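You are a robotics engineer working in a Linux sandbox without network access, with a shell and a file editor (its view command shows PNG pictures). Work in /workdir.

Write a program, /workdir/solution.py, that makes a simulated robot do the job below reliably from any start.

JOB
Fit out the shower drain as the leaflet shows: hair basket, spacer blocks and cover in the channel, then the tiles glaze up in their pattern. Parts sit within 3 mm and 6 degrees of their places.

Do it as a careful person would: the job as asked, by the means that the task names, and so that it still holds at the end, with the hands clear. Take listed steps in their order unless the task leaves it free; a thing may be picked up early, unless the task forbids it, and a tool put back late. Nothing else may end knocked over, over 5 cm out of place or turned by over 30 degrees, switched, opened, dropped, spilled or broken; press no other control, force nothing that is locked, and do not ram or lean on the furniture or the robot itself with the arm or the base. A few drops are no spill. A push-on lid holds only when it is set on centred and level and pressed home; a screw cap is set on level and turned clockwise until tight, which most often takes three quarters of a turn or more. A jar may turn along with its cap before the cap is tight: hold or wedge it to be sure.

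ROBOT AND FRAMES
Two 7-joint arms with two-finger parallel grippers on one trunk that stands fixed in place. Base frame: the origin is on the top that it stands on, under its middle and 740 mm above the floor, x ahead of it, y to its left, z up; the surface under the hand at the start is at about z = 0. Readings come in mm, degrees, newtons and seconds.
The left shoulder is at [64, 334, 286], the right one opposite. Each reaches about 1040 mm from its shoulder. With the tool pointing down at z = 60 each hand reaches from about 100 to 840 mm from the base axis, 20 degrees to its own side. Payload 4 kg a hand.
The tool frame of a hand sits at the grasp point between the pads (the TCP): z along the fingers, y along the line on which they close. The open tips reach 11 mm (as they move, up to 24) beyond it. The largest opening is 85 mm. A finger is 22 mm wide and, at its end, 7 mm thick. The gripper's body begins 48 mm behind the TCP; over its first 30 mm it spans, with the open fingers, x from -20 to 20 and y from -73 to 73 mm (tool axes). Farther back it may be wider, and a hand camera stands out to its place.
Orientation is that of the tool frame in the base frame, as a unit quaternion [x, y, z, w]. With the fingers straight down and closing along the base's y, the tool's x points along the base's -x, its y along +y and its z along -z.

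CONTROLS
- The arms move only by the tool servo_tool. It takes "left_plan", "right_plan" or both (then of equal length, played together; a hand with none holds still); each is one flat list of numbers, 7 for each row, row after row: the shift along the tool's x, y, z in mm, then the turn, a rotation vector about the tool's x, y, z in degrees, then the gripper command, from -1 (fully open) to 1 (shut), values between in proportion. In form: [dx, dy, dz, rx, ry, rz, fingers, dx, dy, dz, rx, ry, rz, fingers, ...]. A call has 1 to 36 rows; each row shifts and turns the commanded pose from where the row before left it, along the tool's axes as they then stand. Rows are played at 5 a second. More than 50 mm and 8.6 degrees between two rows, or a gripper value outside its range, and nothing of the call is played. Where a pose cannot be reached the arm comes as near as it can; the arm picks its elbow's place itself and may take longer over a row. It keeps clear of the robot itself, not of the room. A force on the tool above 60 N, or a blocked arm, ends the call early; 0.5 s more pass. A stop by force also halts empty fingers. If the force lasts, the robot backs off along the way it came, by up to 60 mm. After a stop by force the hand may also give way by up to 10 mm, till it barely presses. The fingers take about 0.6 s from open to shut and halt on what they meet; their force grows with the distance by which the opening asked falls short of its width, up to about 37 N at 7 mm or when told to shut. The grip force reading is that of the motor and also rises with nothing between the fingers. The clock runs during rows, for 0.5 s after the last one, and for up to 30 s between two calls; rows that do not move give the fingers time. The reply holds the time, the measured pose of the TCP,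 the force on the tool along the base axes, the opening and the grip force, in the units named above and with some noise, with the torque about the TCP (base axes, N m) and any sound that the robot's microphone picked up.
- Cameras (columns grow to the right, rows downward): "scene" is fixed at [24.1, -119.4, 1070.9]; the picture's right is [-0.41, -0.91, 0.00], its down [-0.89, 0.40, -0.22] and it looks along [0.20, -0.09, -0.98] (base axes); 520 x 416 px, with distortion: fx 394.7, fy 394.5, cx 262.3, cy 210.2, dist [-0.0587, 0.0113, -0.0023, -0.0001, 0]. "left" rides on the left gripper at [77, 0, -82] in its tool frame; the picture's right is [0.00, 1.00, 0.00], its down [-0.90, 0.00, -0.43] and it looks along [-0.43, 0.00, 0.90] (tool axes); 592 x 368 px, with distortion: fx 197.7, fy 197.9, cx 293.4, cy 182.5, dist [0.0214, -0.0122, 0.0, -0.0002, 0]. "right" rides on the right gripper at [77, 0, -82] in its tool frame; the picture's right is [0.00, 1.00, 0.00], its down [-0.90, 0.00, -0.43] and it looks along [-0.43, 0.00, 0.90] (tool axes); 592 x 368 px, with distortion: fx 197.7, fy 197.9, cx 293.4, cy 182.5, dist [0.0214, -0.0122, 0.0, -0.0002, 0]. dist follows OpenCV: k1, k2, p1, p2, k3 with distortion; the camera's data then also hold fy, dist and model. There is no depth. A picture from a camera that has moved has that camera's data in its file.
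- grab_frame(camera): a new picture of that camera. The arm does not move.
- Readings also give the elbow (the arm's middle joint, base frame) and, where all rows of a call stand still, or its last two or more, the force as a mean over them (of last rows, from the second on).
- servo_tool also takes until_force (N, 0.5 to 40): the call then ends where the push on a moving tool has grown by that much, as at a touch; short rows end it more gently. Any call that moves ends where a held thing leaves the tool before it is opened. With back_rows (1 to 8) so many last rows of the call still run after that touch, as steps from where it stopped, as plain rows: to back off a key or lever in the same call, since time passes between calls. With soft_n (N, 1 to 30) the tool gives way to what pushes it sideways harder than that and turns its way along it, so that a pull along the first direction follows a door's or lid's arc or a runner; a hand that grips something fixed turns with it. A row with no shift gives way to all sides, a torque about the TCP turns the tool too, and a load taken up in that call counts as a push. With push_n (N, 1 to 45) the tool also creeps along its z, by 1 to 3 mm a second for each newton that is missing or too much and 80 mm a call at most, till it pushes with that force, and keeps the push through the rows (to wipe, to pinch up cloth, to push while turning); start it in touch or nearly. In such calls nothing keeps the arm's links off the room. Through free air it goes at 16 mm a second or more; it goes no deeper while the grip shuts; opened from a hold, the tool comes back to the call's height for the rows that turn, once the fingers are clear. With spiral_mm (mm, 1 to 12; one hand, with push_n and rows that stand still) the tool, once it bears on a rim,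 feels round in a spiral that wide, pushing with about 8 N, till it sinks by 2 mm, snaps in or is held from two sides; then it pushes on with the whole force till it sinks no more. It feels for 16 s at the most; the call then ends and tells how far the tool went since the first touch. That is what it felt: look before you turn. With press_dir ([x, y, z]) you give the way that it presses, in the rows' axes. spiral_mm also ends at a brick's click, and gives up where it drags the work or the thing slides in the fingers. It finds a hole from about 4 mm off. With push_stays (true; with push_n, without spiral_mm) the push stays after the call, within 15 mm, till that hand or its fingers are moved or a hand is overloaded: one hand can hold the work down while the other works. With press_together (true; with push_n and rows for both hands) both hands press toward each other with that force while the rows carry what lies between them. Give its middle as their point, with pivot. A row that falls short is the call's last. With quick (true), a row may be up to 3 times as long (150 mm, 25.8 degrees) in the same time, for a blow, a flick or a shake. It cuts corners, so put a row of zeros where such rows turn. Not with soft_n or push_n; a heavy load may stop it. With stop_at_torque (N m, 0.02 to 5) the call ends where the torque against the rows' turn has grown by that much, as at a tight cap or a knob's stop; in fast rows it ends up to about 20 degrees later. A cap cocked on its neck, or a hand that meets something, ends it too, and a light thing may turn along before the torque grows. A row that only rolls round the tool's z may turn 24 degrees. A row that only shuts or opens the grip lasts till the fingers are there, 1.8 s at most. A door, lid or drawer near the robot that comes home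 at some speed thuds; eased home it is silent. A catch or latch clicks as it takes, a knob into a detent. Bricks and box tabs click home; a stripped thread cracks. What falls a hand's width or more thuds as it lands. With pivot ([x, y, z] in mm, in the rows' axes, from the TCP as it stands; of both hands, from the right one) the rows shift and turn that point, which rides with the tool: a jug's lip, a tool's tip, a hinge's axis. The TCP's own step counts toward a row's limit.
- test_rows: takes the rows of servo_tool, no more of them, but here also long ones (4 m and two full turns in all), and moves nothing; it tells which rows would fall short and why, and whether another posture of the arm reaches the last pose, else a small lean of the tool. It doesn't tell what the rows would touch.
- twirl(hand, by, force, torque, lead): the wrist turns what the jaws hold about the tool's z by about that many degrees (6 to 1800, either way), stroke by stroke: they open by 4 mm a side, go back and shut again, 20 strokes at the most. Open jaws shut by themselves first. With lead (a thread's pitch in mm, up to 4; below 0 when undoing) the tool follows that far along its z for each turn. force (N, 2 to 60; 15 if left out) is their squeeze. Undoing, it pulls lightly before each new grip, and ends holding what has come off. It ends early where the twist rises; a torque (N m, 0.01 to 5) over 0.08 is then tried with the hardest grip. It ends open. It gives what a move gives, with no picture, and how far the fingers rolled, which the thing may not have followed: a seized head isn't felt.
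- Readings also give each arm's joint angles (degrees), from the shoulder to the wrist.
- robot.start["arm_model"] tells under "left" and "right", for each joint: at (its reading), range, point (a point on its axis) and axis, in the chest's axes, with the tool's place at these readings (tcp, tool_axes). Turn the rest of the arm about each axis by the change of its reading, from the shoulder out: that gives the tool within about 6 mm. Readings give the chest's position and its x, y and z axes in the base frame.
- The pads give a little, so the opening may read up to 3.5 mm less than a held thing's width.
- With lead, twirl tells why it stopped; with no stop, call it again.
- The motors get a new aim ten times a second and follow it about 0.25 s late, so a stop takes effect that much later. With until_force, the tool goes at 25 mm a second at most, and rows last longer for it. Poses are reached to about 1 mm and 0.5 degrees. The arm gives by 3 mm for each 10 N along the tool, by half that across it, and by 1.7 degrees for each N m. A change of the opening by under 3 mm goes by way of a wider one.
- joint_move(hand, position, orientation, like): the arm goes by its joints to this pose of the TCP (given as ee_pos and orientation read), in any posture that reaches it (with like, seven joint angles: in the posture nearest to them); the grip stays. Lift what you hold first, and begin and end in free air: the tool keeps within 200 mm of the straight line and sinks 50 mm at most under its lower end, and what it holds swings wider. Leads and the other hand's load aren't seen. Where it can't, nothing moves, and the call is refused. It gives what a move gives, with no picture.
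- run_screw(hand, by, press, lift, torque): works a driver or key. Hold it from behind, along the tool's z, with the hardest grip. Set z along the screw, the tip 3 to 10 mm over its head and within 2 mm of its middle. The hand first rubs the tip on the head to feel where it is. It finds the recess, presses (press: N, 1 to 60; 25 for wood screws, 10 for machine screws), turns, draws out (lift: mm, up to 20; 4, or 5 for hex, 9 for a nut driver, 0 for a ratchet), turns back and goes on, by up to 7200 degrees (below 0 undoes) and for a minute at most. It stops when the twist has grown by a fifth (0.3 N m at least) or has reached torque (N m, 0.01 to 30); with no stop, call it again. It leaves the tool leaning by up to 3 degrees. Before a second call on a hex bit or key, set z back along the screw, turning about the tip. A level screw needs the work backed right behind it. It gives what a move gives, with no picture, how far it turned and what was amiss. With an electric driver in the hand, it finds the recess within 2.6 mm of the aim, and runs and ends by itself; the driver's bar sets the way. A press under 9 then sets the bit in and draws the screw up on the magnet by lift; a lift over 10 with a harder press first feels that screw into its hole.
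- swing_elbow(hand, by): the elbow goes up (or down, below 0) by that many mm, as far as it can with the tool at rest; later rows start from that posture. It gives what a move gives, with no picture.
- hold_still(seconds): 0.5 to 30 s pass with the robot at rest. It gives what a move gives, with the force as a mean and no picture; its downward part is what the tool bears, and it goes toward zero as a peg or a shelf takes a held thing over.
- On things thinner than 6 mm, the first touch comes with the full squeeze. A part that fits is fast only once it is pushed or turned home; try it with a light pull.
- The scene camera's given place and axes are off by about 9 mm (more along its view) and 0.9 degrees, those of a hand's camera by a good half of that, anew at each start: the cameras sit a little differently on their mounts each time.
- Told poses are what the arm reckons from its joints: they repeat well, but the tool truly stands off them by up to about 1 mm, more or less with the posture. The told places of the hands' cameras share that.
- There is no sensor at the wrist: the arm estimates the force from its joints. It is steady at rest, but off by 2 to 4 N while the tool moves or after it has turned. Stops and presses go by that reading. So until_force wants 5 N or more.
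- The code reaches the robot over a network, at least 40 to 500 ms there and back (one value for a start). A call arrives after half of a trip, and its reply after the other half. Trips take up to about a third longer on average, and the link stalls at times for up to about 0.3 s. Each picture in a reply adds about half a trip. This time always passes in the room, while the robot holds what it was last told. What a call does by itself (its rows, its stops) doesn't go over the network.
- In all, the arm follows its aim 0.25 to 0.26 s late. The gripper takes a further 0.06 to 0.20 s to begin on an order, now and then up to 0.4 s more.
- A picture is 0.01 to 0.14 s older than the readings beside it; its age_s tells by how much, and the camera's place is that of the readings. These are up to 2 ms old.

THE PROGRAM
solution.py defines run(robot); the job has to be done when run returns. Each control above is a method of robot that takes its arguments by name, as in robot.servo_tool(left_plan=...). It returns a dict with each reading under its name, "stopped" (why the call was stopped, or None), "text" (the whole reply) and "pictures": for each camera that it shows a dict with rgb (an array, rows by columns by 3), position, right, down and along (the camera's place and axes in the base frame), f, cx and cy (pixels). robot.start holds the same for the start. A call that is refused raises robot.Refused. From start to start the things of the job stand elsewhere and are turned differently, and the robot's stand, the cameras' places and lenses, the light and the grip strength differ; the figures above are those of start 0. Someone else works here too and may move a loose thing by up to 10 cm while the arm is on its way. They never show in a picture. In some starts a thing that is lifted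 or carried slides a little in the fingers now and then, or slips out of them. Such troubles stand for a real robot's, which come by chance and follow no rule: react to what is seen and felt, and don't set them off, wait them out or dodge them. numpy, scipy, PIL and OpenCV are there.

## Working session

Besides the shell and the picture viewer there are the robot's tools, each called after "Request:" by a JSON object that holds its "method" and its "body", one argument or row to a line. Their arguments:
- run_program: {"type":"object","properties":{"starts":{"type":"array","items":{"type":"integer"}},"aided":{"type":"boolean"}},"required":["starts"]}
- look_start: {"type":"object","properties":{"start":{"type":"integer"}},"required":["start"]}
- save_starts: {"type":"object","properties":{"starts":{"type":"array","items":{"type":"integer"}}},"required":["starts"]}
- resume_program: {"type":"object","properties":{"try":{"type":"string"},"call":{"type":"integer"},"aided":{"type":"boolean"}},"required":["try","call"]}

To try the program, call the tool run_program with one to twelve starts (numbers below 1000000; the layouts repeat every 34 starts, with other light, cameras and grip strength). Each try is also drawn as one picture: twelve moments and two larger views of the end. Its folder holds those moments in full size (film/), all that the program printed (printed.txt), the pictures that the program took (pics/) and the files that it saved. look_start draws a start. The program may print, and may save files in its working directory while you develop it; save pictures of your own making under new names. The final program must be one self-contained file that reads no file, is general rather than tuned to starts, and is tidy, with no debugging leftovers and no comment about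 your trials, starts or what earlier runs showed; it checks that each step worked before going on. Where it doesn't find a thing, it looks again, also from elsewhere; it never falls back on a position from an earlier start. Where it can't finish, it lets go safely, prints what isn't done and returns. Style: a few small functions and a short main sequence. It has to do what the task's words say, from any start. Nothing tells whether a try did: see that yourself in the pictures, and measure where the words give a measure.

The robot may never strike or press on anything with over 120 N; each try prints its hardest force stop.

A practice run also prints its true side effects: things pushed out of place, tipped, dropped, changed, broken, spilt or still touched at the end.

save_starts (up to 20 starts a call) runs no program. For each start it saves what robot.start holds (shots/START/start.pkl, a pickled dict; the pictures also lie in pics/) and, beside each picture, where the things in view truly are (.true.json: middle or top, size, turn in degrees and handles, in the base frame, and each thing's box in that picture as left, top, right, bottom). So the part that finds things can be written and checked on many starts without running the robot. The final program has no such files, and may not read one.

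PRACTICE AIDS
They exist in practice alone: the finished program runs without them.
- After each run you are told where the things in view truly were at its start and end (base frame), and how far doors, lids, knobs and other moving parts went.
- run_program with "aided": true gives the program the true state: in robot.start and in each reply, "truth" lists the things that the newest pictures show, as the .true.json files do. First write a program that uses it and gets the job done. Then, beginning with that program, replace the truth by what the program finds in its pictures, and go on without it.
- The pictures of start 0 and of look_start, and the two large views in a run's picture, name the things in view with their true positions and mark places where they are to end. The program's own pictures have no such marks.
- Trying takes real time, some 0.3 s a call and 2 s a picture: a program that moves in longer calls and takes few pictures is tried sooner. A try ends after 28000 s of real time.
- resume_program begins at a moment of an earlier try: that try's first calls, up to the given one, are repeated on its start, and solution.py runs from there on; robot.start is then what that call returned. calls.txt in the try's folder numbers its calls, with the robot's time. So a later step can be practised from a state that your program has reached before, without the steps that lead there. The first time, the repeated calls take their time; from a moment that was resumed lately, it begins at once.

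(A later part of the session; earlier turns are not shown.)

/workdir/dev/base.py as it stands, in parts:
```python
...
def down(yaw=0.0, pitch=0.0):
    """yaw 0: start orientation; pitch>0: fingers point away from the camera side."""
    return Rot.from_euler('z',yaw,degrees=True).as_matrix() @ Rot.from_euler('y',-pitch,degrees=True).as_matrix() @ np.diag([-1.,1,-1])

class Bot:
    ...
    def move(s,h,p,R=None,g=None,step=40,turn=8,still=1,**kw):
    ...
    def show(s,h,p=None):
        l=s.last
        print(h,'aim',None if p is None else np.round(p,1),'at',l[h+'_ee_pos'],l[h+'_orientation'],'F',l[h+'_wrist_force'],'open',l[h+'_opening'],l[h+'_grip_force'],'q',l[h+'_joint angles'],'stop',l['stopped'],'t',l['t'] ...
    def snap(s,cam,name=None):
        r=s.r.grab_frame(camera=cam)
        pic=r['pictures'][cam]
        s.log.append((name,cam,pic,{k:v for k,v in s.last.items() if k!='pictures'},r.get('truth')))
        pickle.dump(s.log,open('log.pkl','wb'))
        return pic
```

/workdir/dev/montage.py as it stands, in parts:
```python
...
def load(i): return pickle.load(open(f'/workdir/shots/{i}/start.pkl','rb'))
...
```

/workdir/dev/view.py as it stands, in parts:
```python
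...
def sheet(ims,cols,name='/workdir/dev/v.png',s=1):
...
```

View /workdir/dev/v.png

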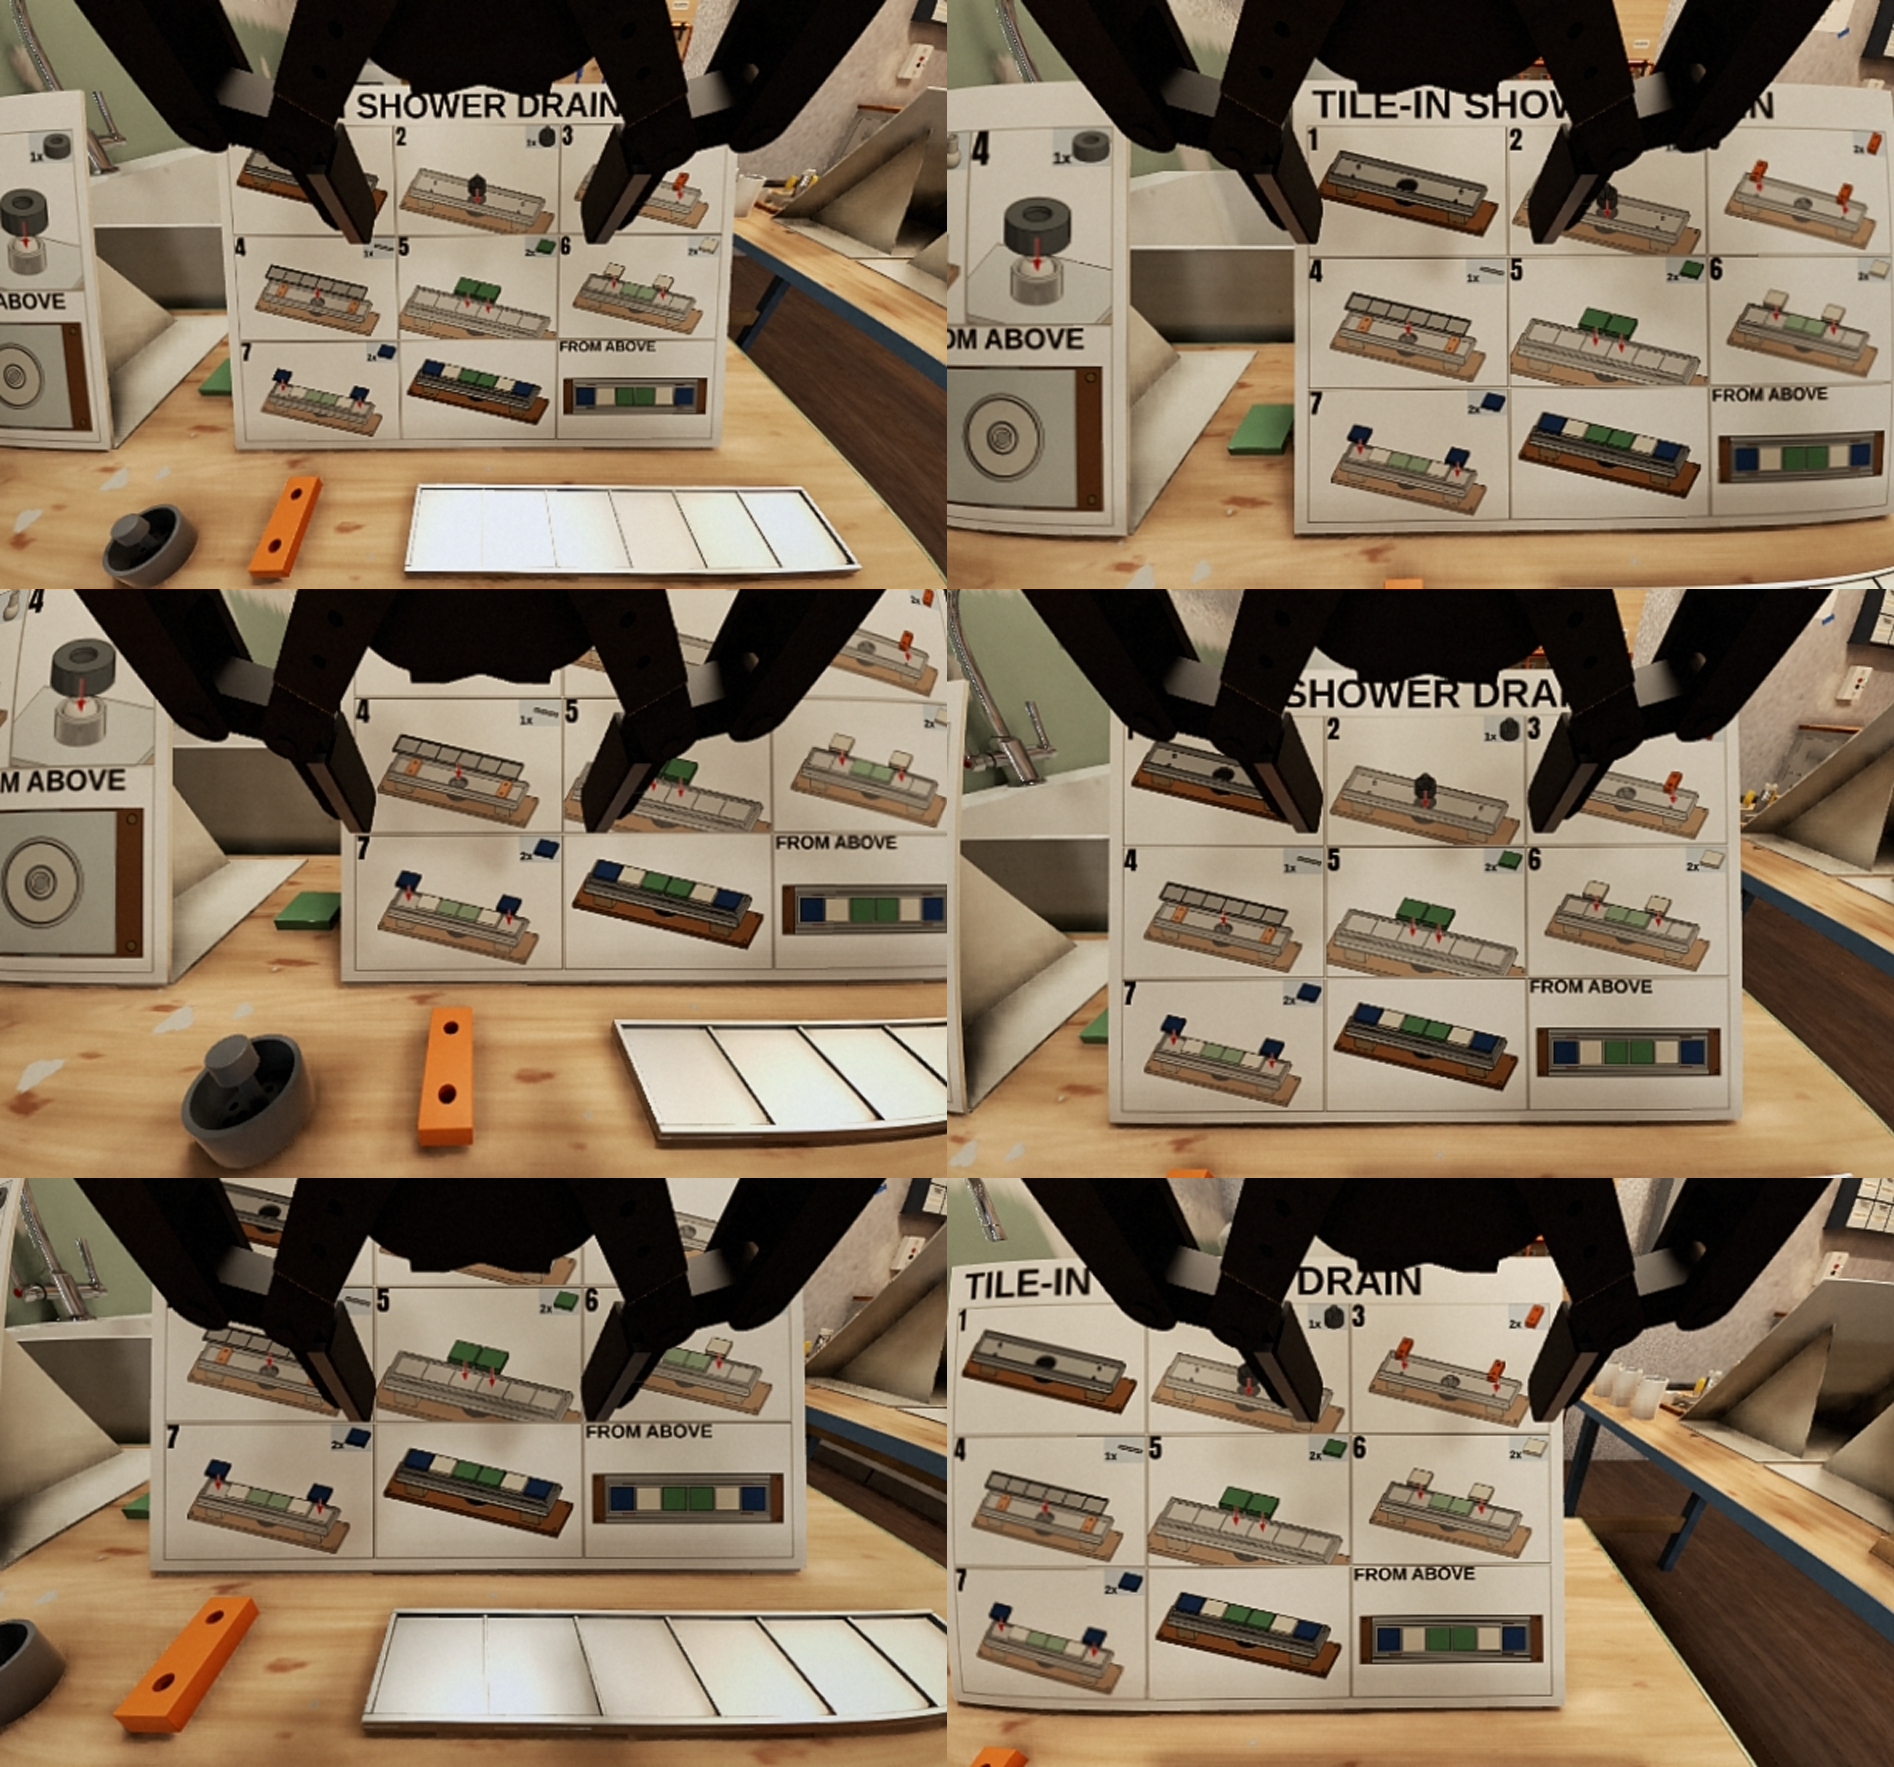

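View /workdir/dev/v2.png

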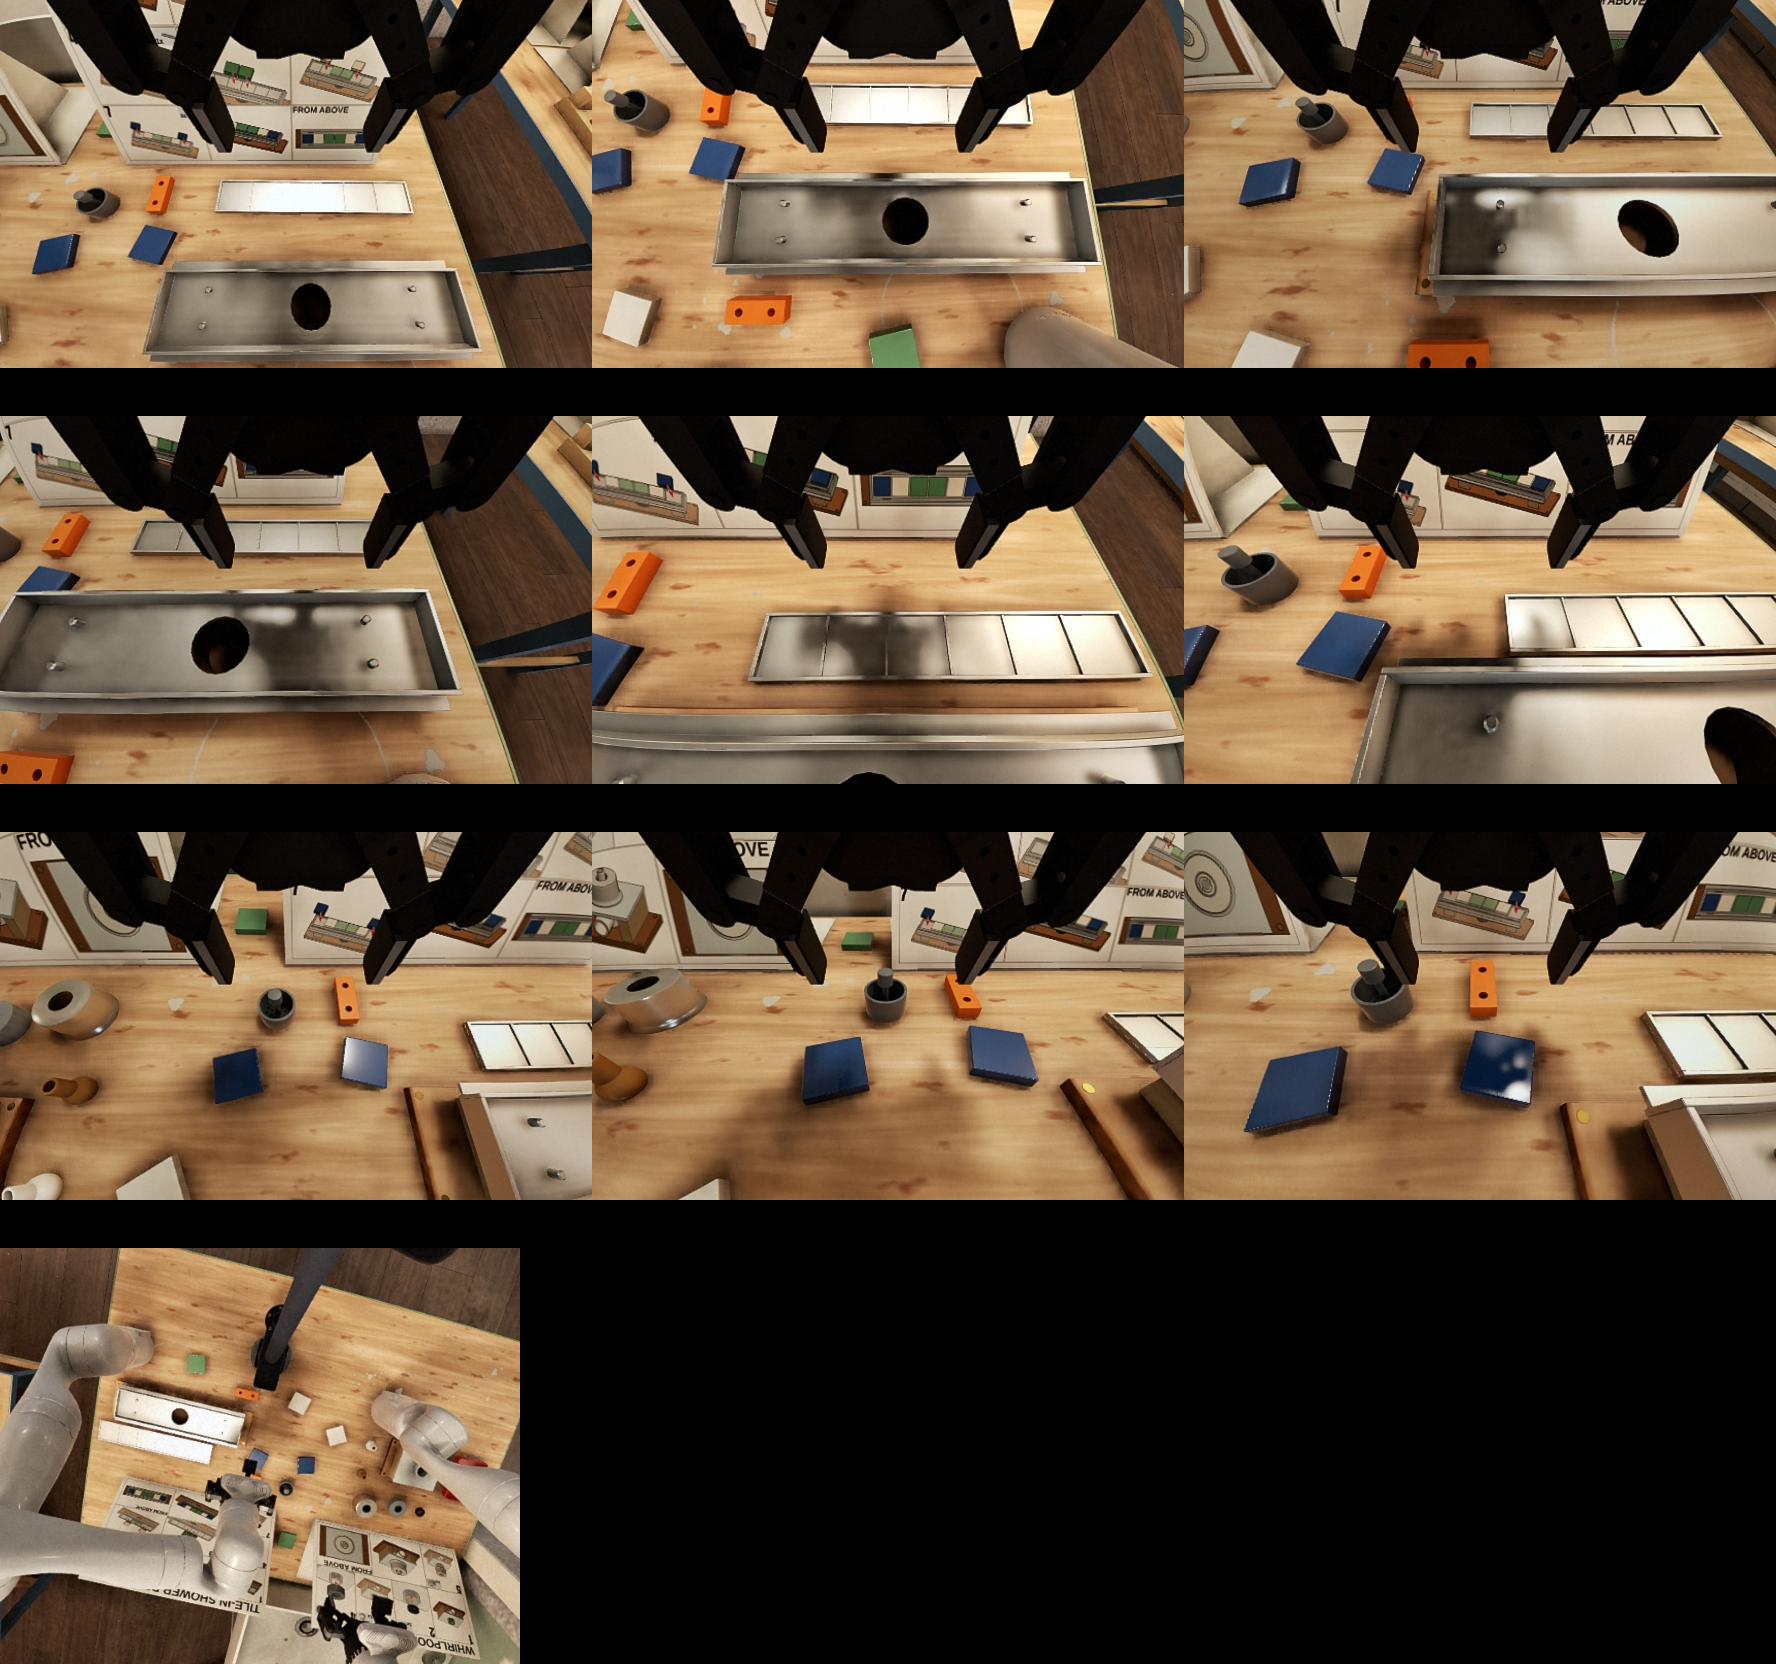

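```bash
cd /workdir; cat > dev/cam.py <<'E'
import numpy as np, cv2, pickle
from scipy.spatial.transform import Rotation as Rot
from scipy.optimize import least_squares
class View:
    def __init__(s,pic,off=np.zeros(6)):
        s.pic=pic; s.rgb=pic['rgb']
        s.R0=np.array([pic['right'],pic['down'],pic['along']],float).T
        u,_,vt=np.linalg.svd(s.R0); s.R0=u@vt
        s.p0=np.array(pic['position'],float)
        s.K=np.array([[pic['f'],0,pic['cx']],[0,pic.get('fy',pic['f']),pic['cy']],[0,0,1.]])
        s.d=np.array(pic.get('dist',np.zeros(5)),float)
        s.set(off)
    def set(s,off):
        s.R=s.R0@Rot.from_rotvec(np.radians(off[3:6])).as_matrix(); s.p=s.p0+s.R0@off[:3]; return s
    def px(s,P):
        c=(np.asarray(P,float)-s.p)@s.R
        z=np.maximum(c[...,2],1e-3); x=c[...,0]/z; y=c[...,1]/z
        r2=x*x+y*y; k1,k2,p1,p2,k3=s.d
        g=1+r2*(k1+r2*(k2+r2*k3))
        u=x*g+2*p1*x*y+p2*(r2+2*x*x); v=y*g+p1*(r2+2*y*y)+2*p2*x*y
        bad=(r2>3.2)|(c[...,2]<1)
        o=np.stack([s.K[0,0]*u+s.K[0,2],s.K[1,1]*v+s.K[1,2]],-1)
        o[bad]=-1e3
        return o
    def ray(s,uv):
        n=cv2.undistortPointsIter(np.asarray(uv,float).reshape(-1,1,2),s.K,s.d,None,None,(3,30,1e-6)).reshape(-1,2)
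        return np.c_[n,np.ones(len(n))]@s.R.T
    def hit(s,uv,z=0):
        r=s.ray(uv); return s.p+r*((z-s.p[2])/r[:,2])[:,None]
    def ortho(s,x0,x1,y0,y1,z=0,res=1.,img=None):
        X,Y=np.meshgrid(np.arange(x1,x0,-res),np.arange(y1,y0,-res),indexing='ij')
        uv=s.px(np.stack([X,Y,np.full(X.shape,float(z))],-1)).astype(np.float32)
        return cv2.remap(s.rgb if img is None else img,uv[...,0],uv[...,1],cv2.INTER_CUBIC)
E
cat > dev/ba1.py <<'E'
import sys; sys.path.insert(0,'/workdir/dev')
from cam import *; from view import sheet
L=pickle.load(open('/workdir/runs/004_start3/log.pkl','rb'))
V=[View(l[2]) for l in L if l[1]=='right']
print(V[0].K,V[0].d)
x0,x1,y0,y1=0,480,-400,300
sift=cv2.SIFT_create(contrastThreshold=0.01)
F=[]
for v in V:
    o=v.ortho(x0,x1,y0,y1); g=cv2.cvtColor(o,cv2.COLOR_RGB2GRAY)
    k,d=sift.detectAndCompute(g,cv2.erode((g>40).astype(np.uint8),np.ones((9,9))))
    P=np.array([[x1-q.pt[1],y1-q.pt[0],0] for q in k]); F.append((P,v.px(P),d))
M=[]
for i in range(len(V)):
    for j in range(i):
        m=cv2.BFMatcher(crossCheck=True).match(F[i][2],F[j][2])
        m=[q for q in m if q.distance<200 and np.linalg.norm(F[i][0][q.queryIdx]-F[j][0][q.trainIdx])<15]
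        if len(m)>5: M.append((i,j,F[i][1][[q.queryIdx for q in m]],F[j][1][[q.trainIdx for q in m]]))
print(len(M),sum(len(m[2]) for m in M))
def res(x):
    for v in V: v.set(x)
    return np.concatenate([(V[j].px(V[i].hit(a))-b).ravel() for i,j,a,b in M])
r=least_squares(res,np.zeros(6),loss='cauchy',f_scale=1.0)
print(r.x,np.median(abs(r.fun)))
np.save('/workdir/dev/off3.npy',r.x)
res(r.x)
sheet([V[9].rgb[::-1,::-1][160:300,110:530],V[11].rgb[::-1,::-1][160:320,100:500],V[16].rgb[::-1,::-1][160:368,330:592],V[12].rgb[::-1,::-1][180:368,140:592]],1,s=3.4)
E
python3 dev/ba1.py
```

```text
[[197.7   0.  293.4]
 [  0.  197.9 182.5]
 [  0.    0.    1. ]] [ 0.0214 -0.0122  0.     -0.0002  0.    ]
89 2430
[-16.58114834   1.31608765 -13.11078912  -0.02697123  -0.35379849
   0.19471295] 0.5296420264653889
```

View /workdir/dev/v.png

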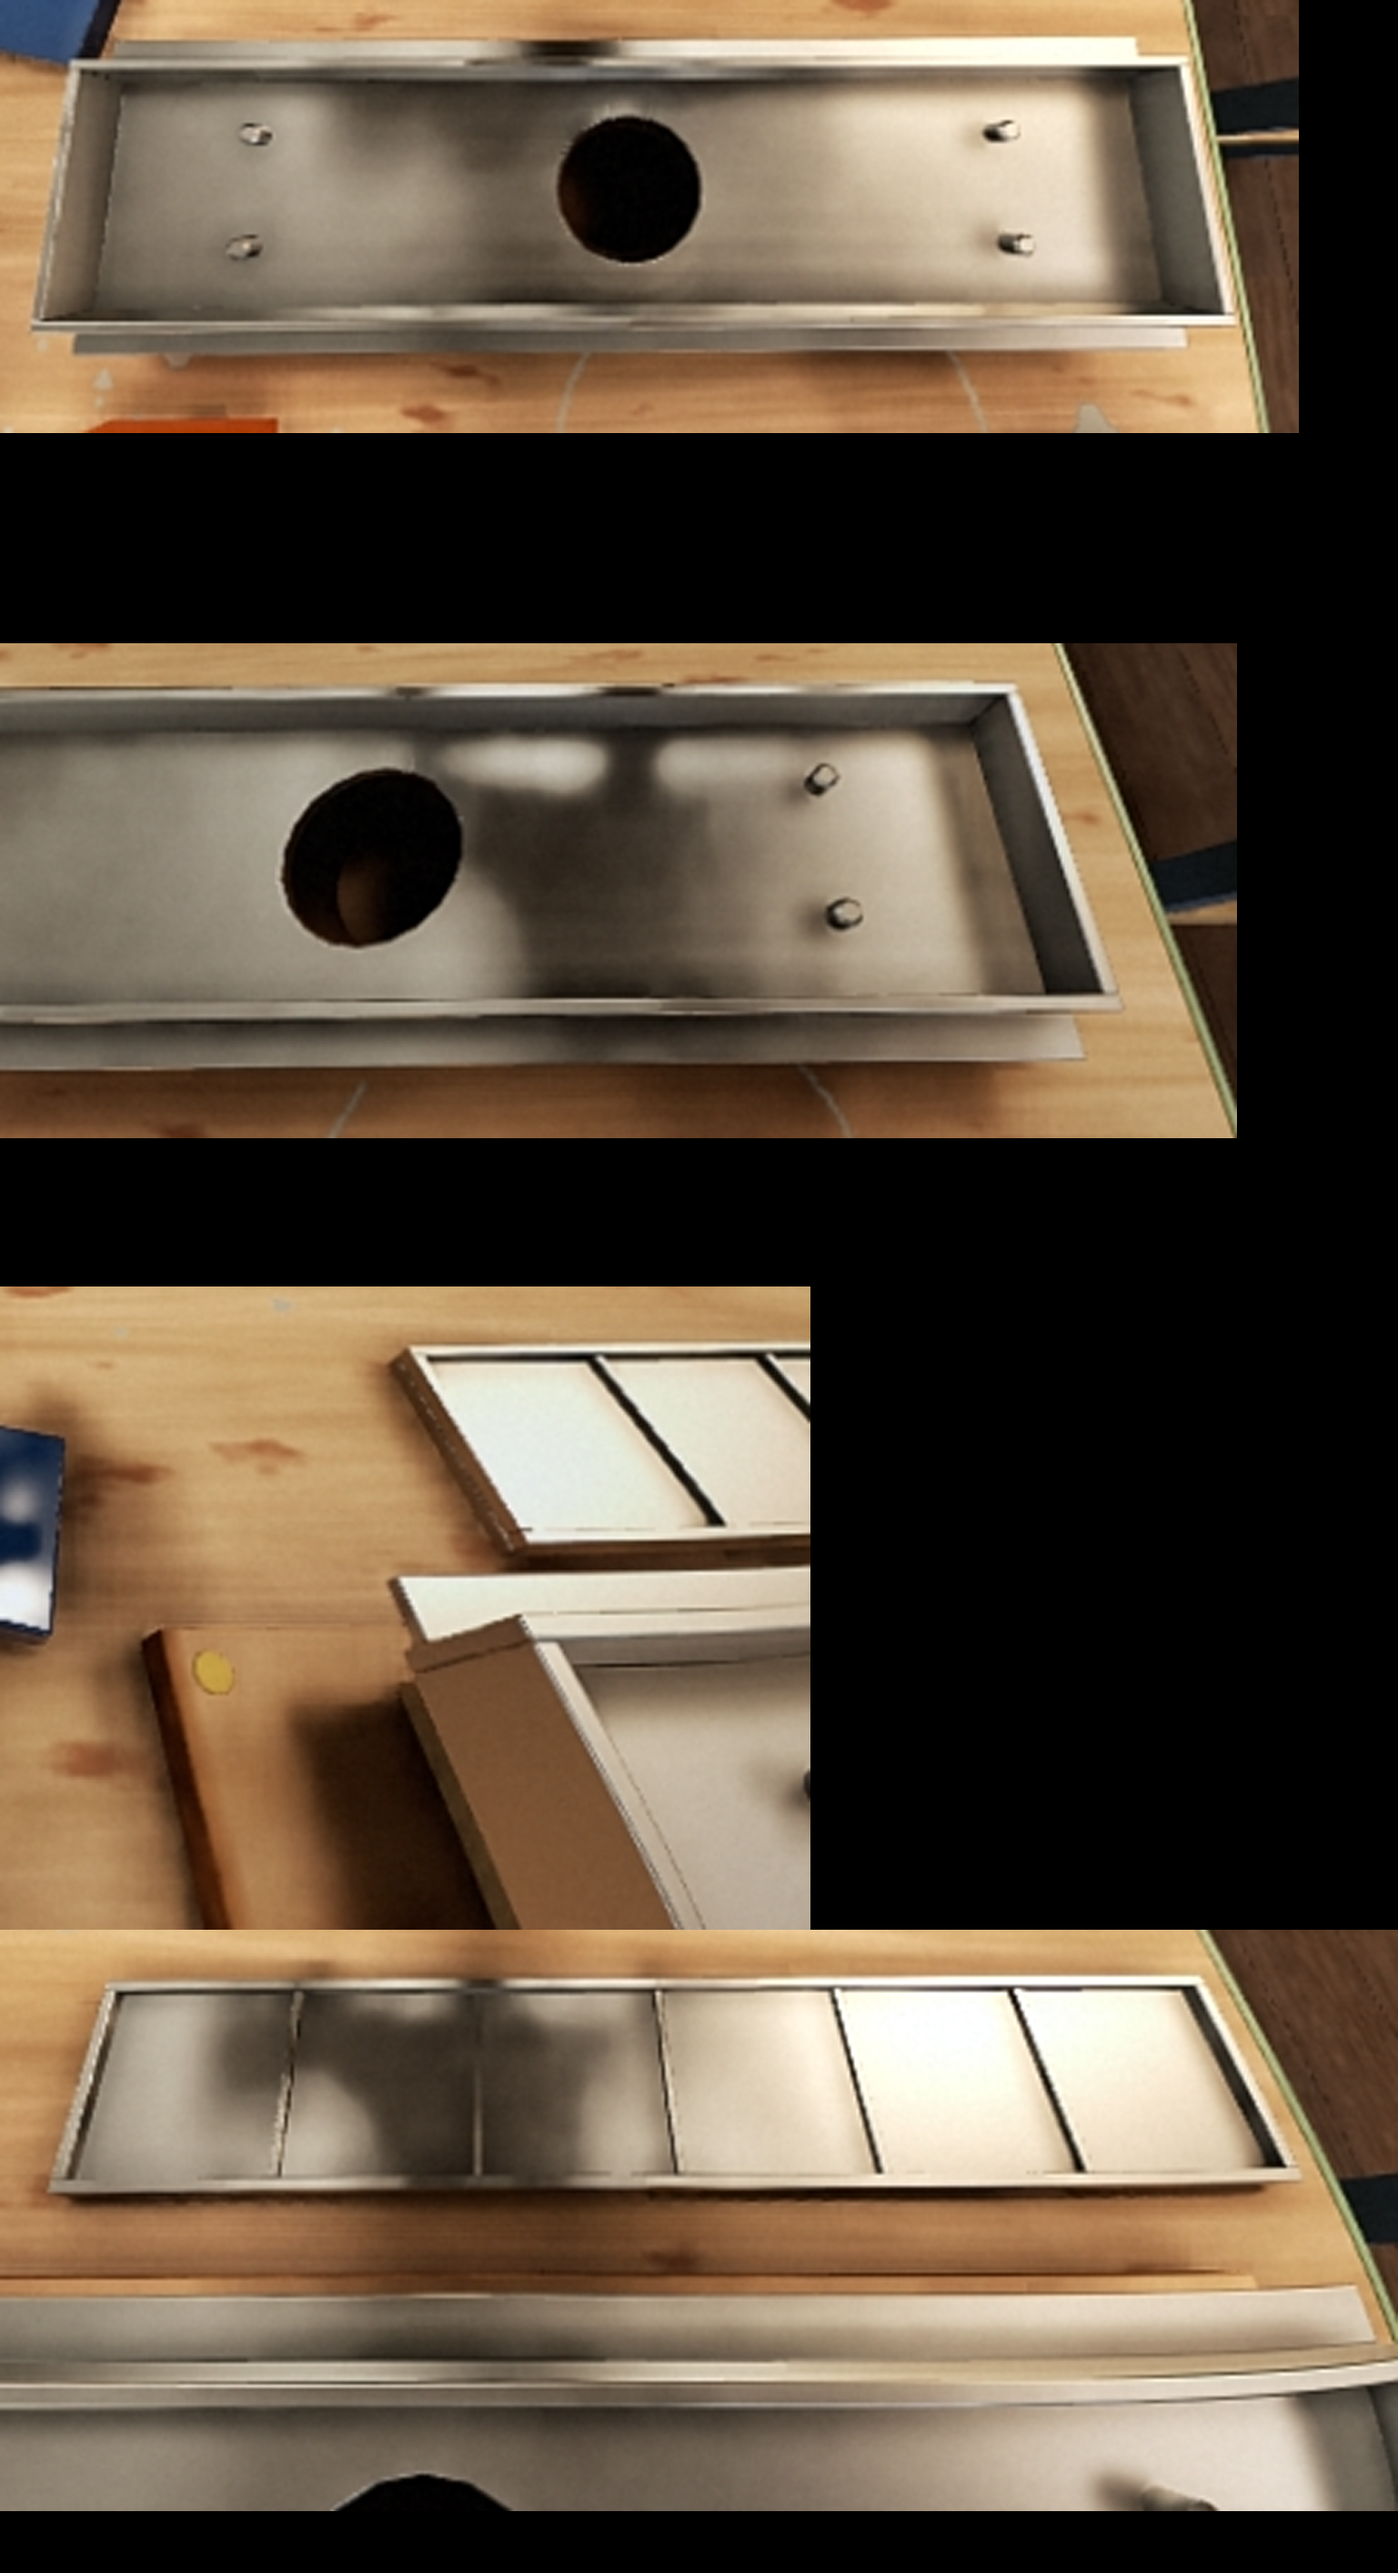

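```bash
cd /workdir; cat dev/base.py > solution.py; cat >> solution.py <<'E'

def run(robot):
    b=Bot(robot)
    b.move('left',[380,330,380],down(0))
    for p,yaw,pit in (([280,-100,200],0,-10),([260,-60,160],60,-10),([220,-60,130],90,-10),([260,-170,160],90,0),([280,-170,130],130,0),([200,-100,150],160,0),([280,-170,130],90,10),([280,-100,160],20,0),([290,-150,150],-40,0),([230,-20,150],-60,0),([200,40,120],-20,0)):
        b.move('right',p,down(yaw,pit)); b.snap('right','cal')
    b.move('right',[220,90,120],down(0,0))
    for g in (-1,-0.6,-0.3,-0.1,0.1,0.3,0.5,0.7,1):
        b.move('right',[220,90,120],down(0,0),g=g,still=5); b.snap('right','grip')
    b.move('right',[190,90,40],down(0,0))
    for g in (1,0.5,0,-0.3):
        b.move('right',[190,90,40],down(0,0),g=g,still=5)
        b.move('right',[190,90,5],down(0,0),step=2,still=0,until_force=5); print(b.last['text'])
        b.last=robot.hold_still(seconds=0.5); b.show('right')
    b.move('right',[190,90,140],down(0,0),g=1)
    b.move('right',[200,-115,140],down(90,0),g=1); b.snap('right','touch')
    b.move('right',[200,-115,100],down(90,0),g=1)
    b.move('right',[200,-115,40],down(90,0),step=2,still=0,until_force=5)
    b.last=robot.hold_still(seconds=0.5); b.show('right'); b.snap('right','touch')
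    b.move('right',[200,-115,160],down(90,0),g=1)
    b.move('right',[250,-100,160],down(0,0),g=-1)
    for args in ([0,0,0,0,0,0,-1]+[150,-150,0,0,0,0,-1],[200,100,0,0,0,0,-1],[0,0,0,0,0,300,-1]):
        r=robot.test_rows(right_plan=args); print({k:v for k,v in r.items() if k not in('pictures','truth')})
    b.last=robot.joint_move(hand='right',position=[300,-250,300],orientation=[0,1,0,0]); print(b.last['text'])
    b.last=robot.swing_elbow(hand='right',by=50); print(b.last['text'])
    try:
        b.last=robot.joint_move(hand='right',position=[30,-10,200],orientation=[0,1,0,0]); print(b.last['text'])
    except robot.Refused as e: print('refused',e)
    b.snap('scene','end')
E
```

```text
(no output)
```

Request:
{"method": "run_program", "body": {
  "starts": [3],
  "aided": true
}}

```text
start 3: the program ran to its end; ended at 98 s after 71 calls; force stops 0; side effects: none; picture: runs/005_start3/film.png
truly, at the start (base frame, mm): hair basket middle [325.0, 124.0, 23.0], turned 60.0 degrees; spacer block middle [107.0, -35.0, 7.0], turned -180.0 degrees; spacer block middle [341.0, 43.0, 7.0], turned 91.0 degrees; drain cover middle [338.0, -194.0, 4.0], turned -91.0 degrees; blue mosaic tile middle [254.0, 162.0, 6.0], turned -77.0 degrees; white mosaic tile middle [98.0, 100.0, 6.0], turned 78.0 degrees; green mosaic tile middle [479.0, 169.0, 6.0], turned 178.0 degrees; green mosaic tile middle [64.0, -174.0, 6.0], turned 12.0 degrees; white mosaic tile middle [157.0, 216.0, 6.0], turned 121.0 degrees; blue mosaic tile middle [266.0, 32.0, 6.0], turned -13.0 degrees; drain leaflet middle [494.0, -93.0, 133.0], turned -90.0 degrees; jet leaflet middle [494.0, 437.0, 133.0], turned -90.0 degrees; chrome trim ring middle [325.0, 347.0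, 17.0], turned -90.0 degrees; retainer nut middle [310.0, 437.0, 11.0], turned -90.0 degrees; furred jet nozzle middle [240.0, 312.0, 18.0], turned -90.0 degrees; seat ring middle [310.0, 507.0, 5.0], turned -90.0 degrees
truly, at the end (base frame, mm): hair basket middle [325.0, 124.0, 23.0], turned 60.0 degrees; spacer block middle [107.0, -35.0, 7.0], turned -180.0 degrees; spacer block middle [341.0, 43.0, 7.0], turned 91.0 degrees; drain cover middle [338.0, -194.0, 4.0], turned -91.0 degrees; blue mosaic tile middle [254.0, 162.0, 6.0], turned -77.0 degrees; white mosaic tile middle [98.0, 100.0, 6.0], turned 78.0 degrees; green mosaic tile middle [479.0, 169.0, 6.0], turned 178.0 degrees; green mosaic tile middle [64.0, -174.0, 6.0], turned 12.0 degrees; white mosaic tile middle [157.0, 216.0, 6.0], turned 121.0 degrees; blue mosaic tile middle [266.0, 32.0, 6.0], turned -13.0 degrees; drain leaflet middle [494.0, -93.0, 133.0], turned -90.0 degrees; jet leaflet middle [494.0, 437.0, 133.0], turned -90.0 degrees; chrome trim ring middle [325.0, 347.0, 17.0], turned -90.0 degrees; retainer nut middle [310.0, 437.0, 11.0], turned -90.0 degrees; furred jet nozzle middle [240.0, 312.0, 18.0], turned -90.0 degrees; seat ring middle [310.0, 507.0, 5.0], turned -90.0 degrees
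01] F [1.7, 2.4, 2.3] open 84.8 0.1 q [-5.2, 52.0, -96.1, 123.8, 54.4, 74.1, 64.2] stop None t 91.7 []
{'stopped': None, 'text': 'right hand would fall short: row 2 (row 2: joint 4 at its end (1 is at the shoulder); short by 60.0 mm and 0.0 degrees; no clear posture reaches the last pose from here)', 'right hand would fall short': 'row 2 (row 2: joint 4 at its end (1 is at the shoulder); short by 60.0 mm and 0.0 degrees; no clear posture reaches the last pose from here)'}
{'stopped': None, 'text': "right hand would fall short: row 1 (row 1: the arm would meet the robot's body; short by 28.0 mm and 0.0 degrees; no clear posture reaches the last pose from here; it does with the tool turned by [-11.0, 11.0, 0.0] degrees about the base axes)", 'right hand would fall short': "row 1 (row 1: the arm would meet the robot's body; short by 28.0 mm and 0.0 degrees; no clear posture reaches the last pose from here; it does with the tool turned by [-11.0, 11.0, 0.0] degrees about the base axes)"}
{'stopped': None, 'text': 'every row is in reach', 'every row is in reach': ''}
t: 95.6
left_ee_pos: [379.7, 330.8, 379.7]
left_orientation: [-0.001, 1.0, 0.0, 0.001]
left_wrist_force: [0.1, -0.9, -0.2]
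left_torque: [0.19, -0.11, -0.19]
left_opening: 85.3
left_grip_force: 0.0
left_joint angles: [104.0, -24.9, 74.0, 94.0, 23.9, 92.9, 149.7]
left_elbow: [110.7, 494.1, 669.9]
right_ee_pos: [299.8, -250.0, 300.0]
right_orientation: [0.0, 1.0, 0.001, 0.0]
right_wrist_force: [2.5, 3.0, 3.2]
right_torque: [-0.68, 0.65, -0.21]
right_opening: 84.8
right_grip_force: 0.0
right_joint angles: [-55.1, 37.7, -116.4, 112.5, 33.2, 86.9, 111.1]
right_elbow: [192.0, -546.0, 621.9]
chest position: [-0.0, 0.0, 285.5]
chest axes: [[1.0, 0.0, 0.0], [0.0, 1.0, 0.0], [0.0, 0.0, 1.0]]
t: 97.3
left_ee_pos: [379.7, 330.9, 379.7]
left_orientation: [-0.001, 1.0, 0.0, 0.001]
left_wrist_force: [1.0, -1.0, 0.6]
left_torque: [0.22, 0.04, -0.22]
left_opening: 85.3
left_grip_force: 0.1
left_joint angles: [104.0, -24.9, 74.0, 94.0, 23.9, 92.9, 149.7]
left_elbow: [110.7, 494.1, 669.9]
right_ee_pos: [299.7, -250.2, 300.1]
right_orientation: [0.0, 1.0, 0.0, 0.0]
right_wrist_force: [1.5, 3.5, 2.1]
right_torque: [-0.75, 0.62, -0.28]
right_opening: 84.8
right_grip_force: 0.0
right_joint angles: [-68.6, 24.3, -112.0, 112.5, 22.9, 78.1, 129.7]
right_elbow: [107.9, -491.0, 672.1]
chest position: [-0.0, 0.0, 285.5]
chest axes: [[1.0, 0.0, 0.0], [0.0, 1.0, 0.0], [0.0, 0.0, 1.0]]
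refused it found no way there; nothing moved
```

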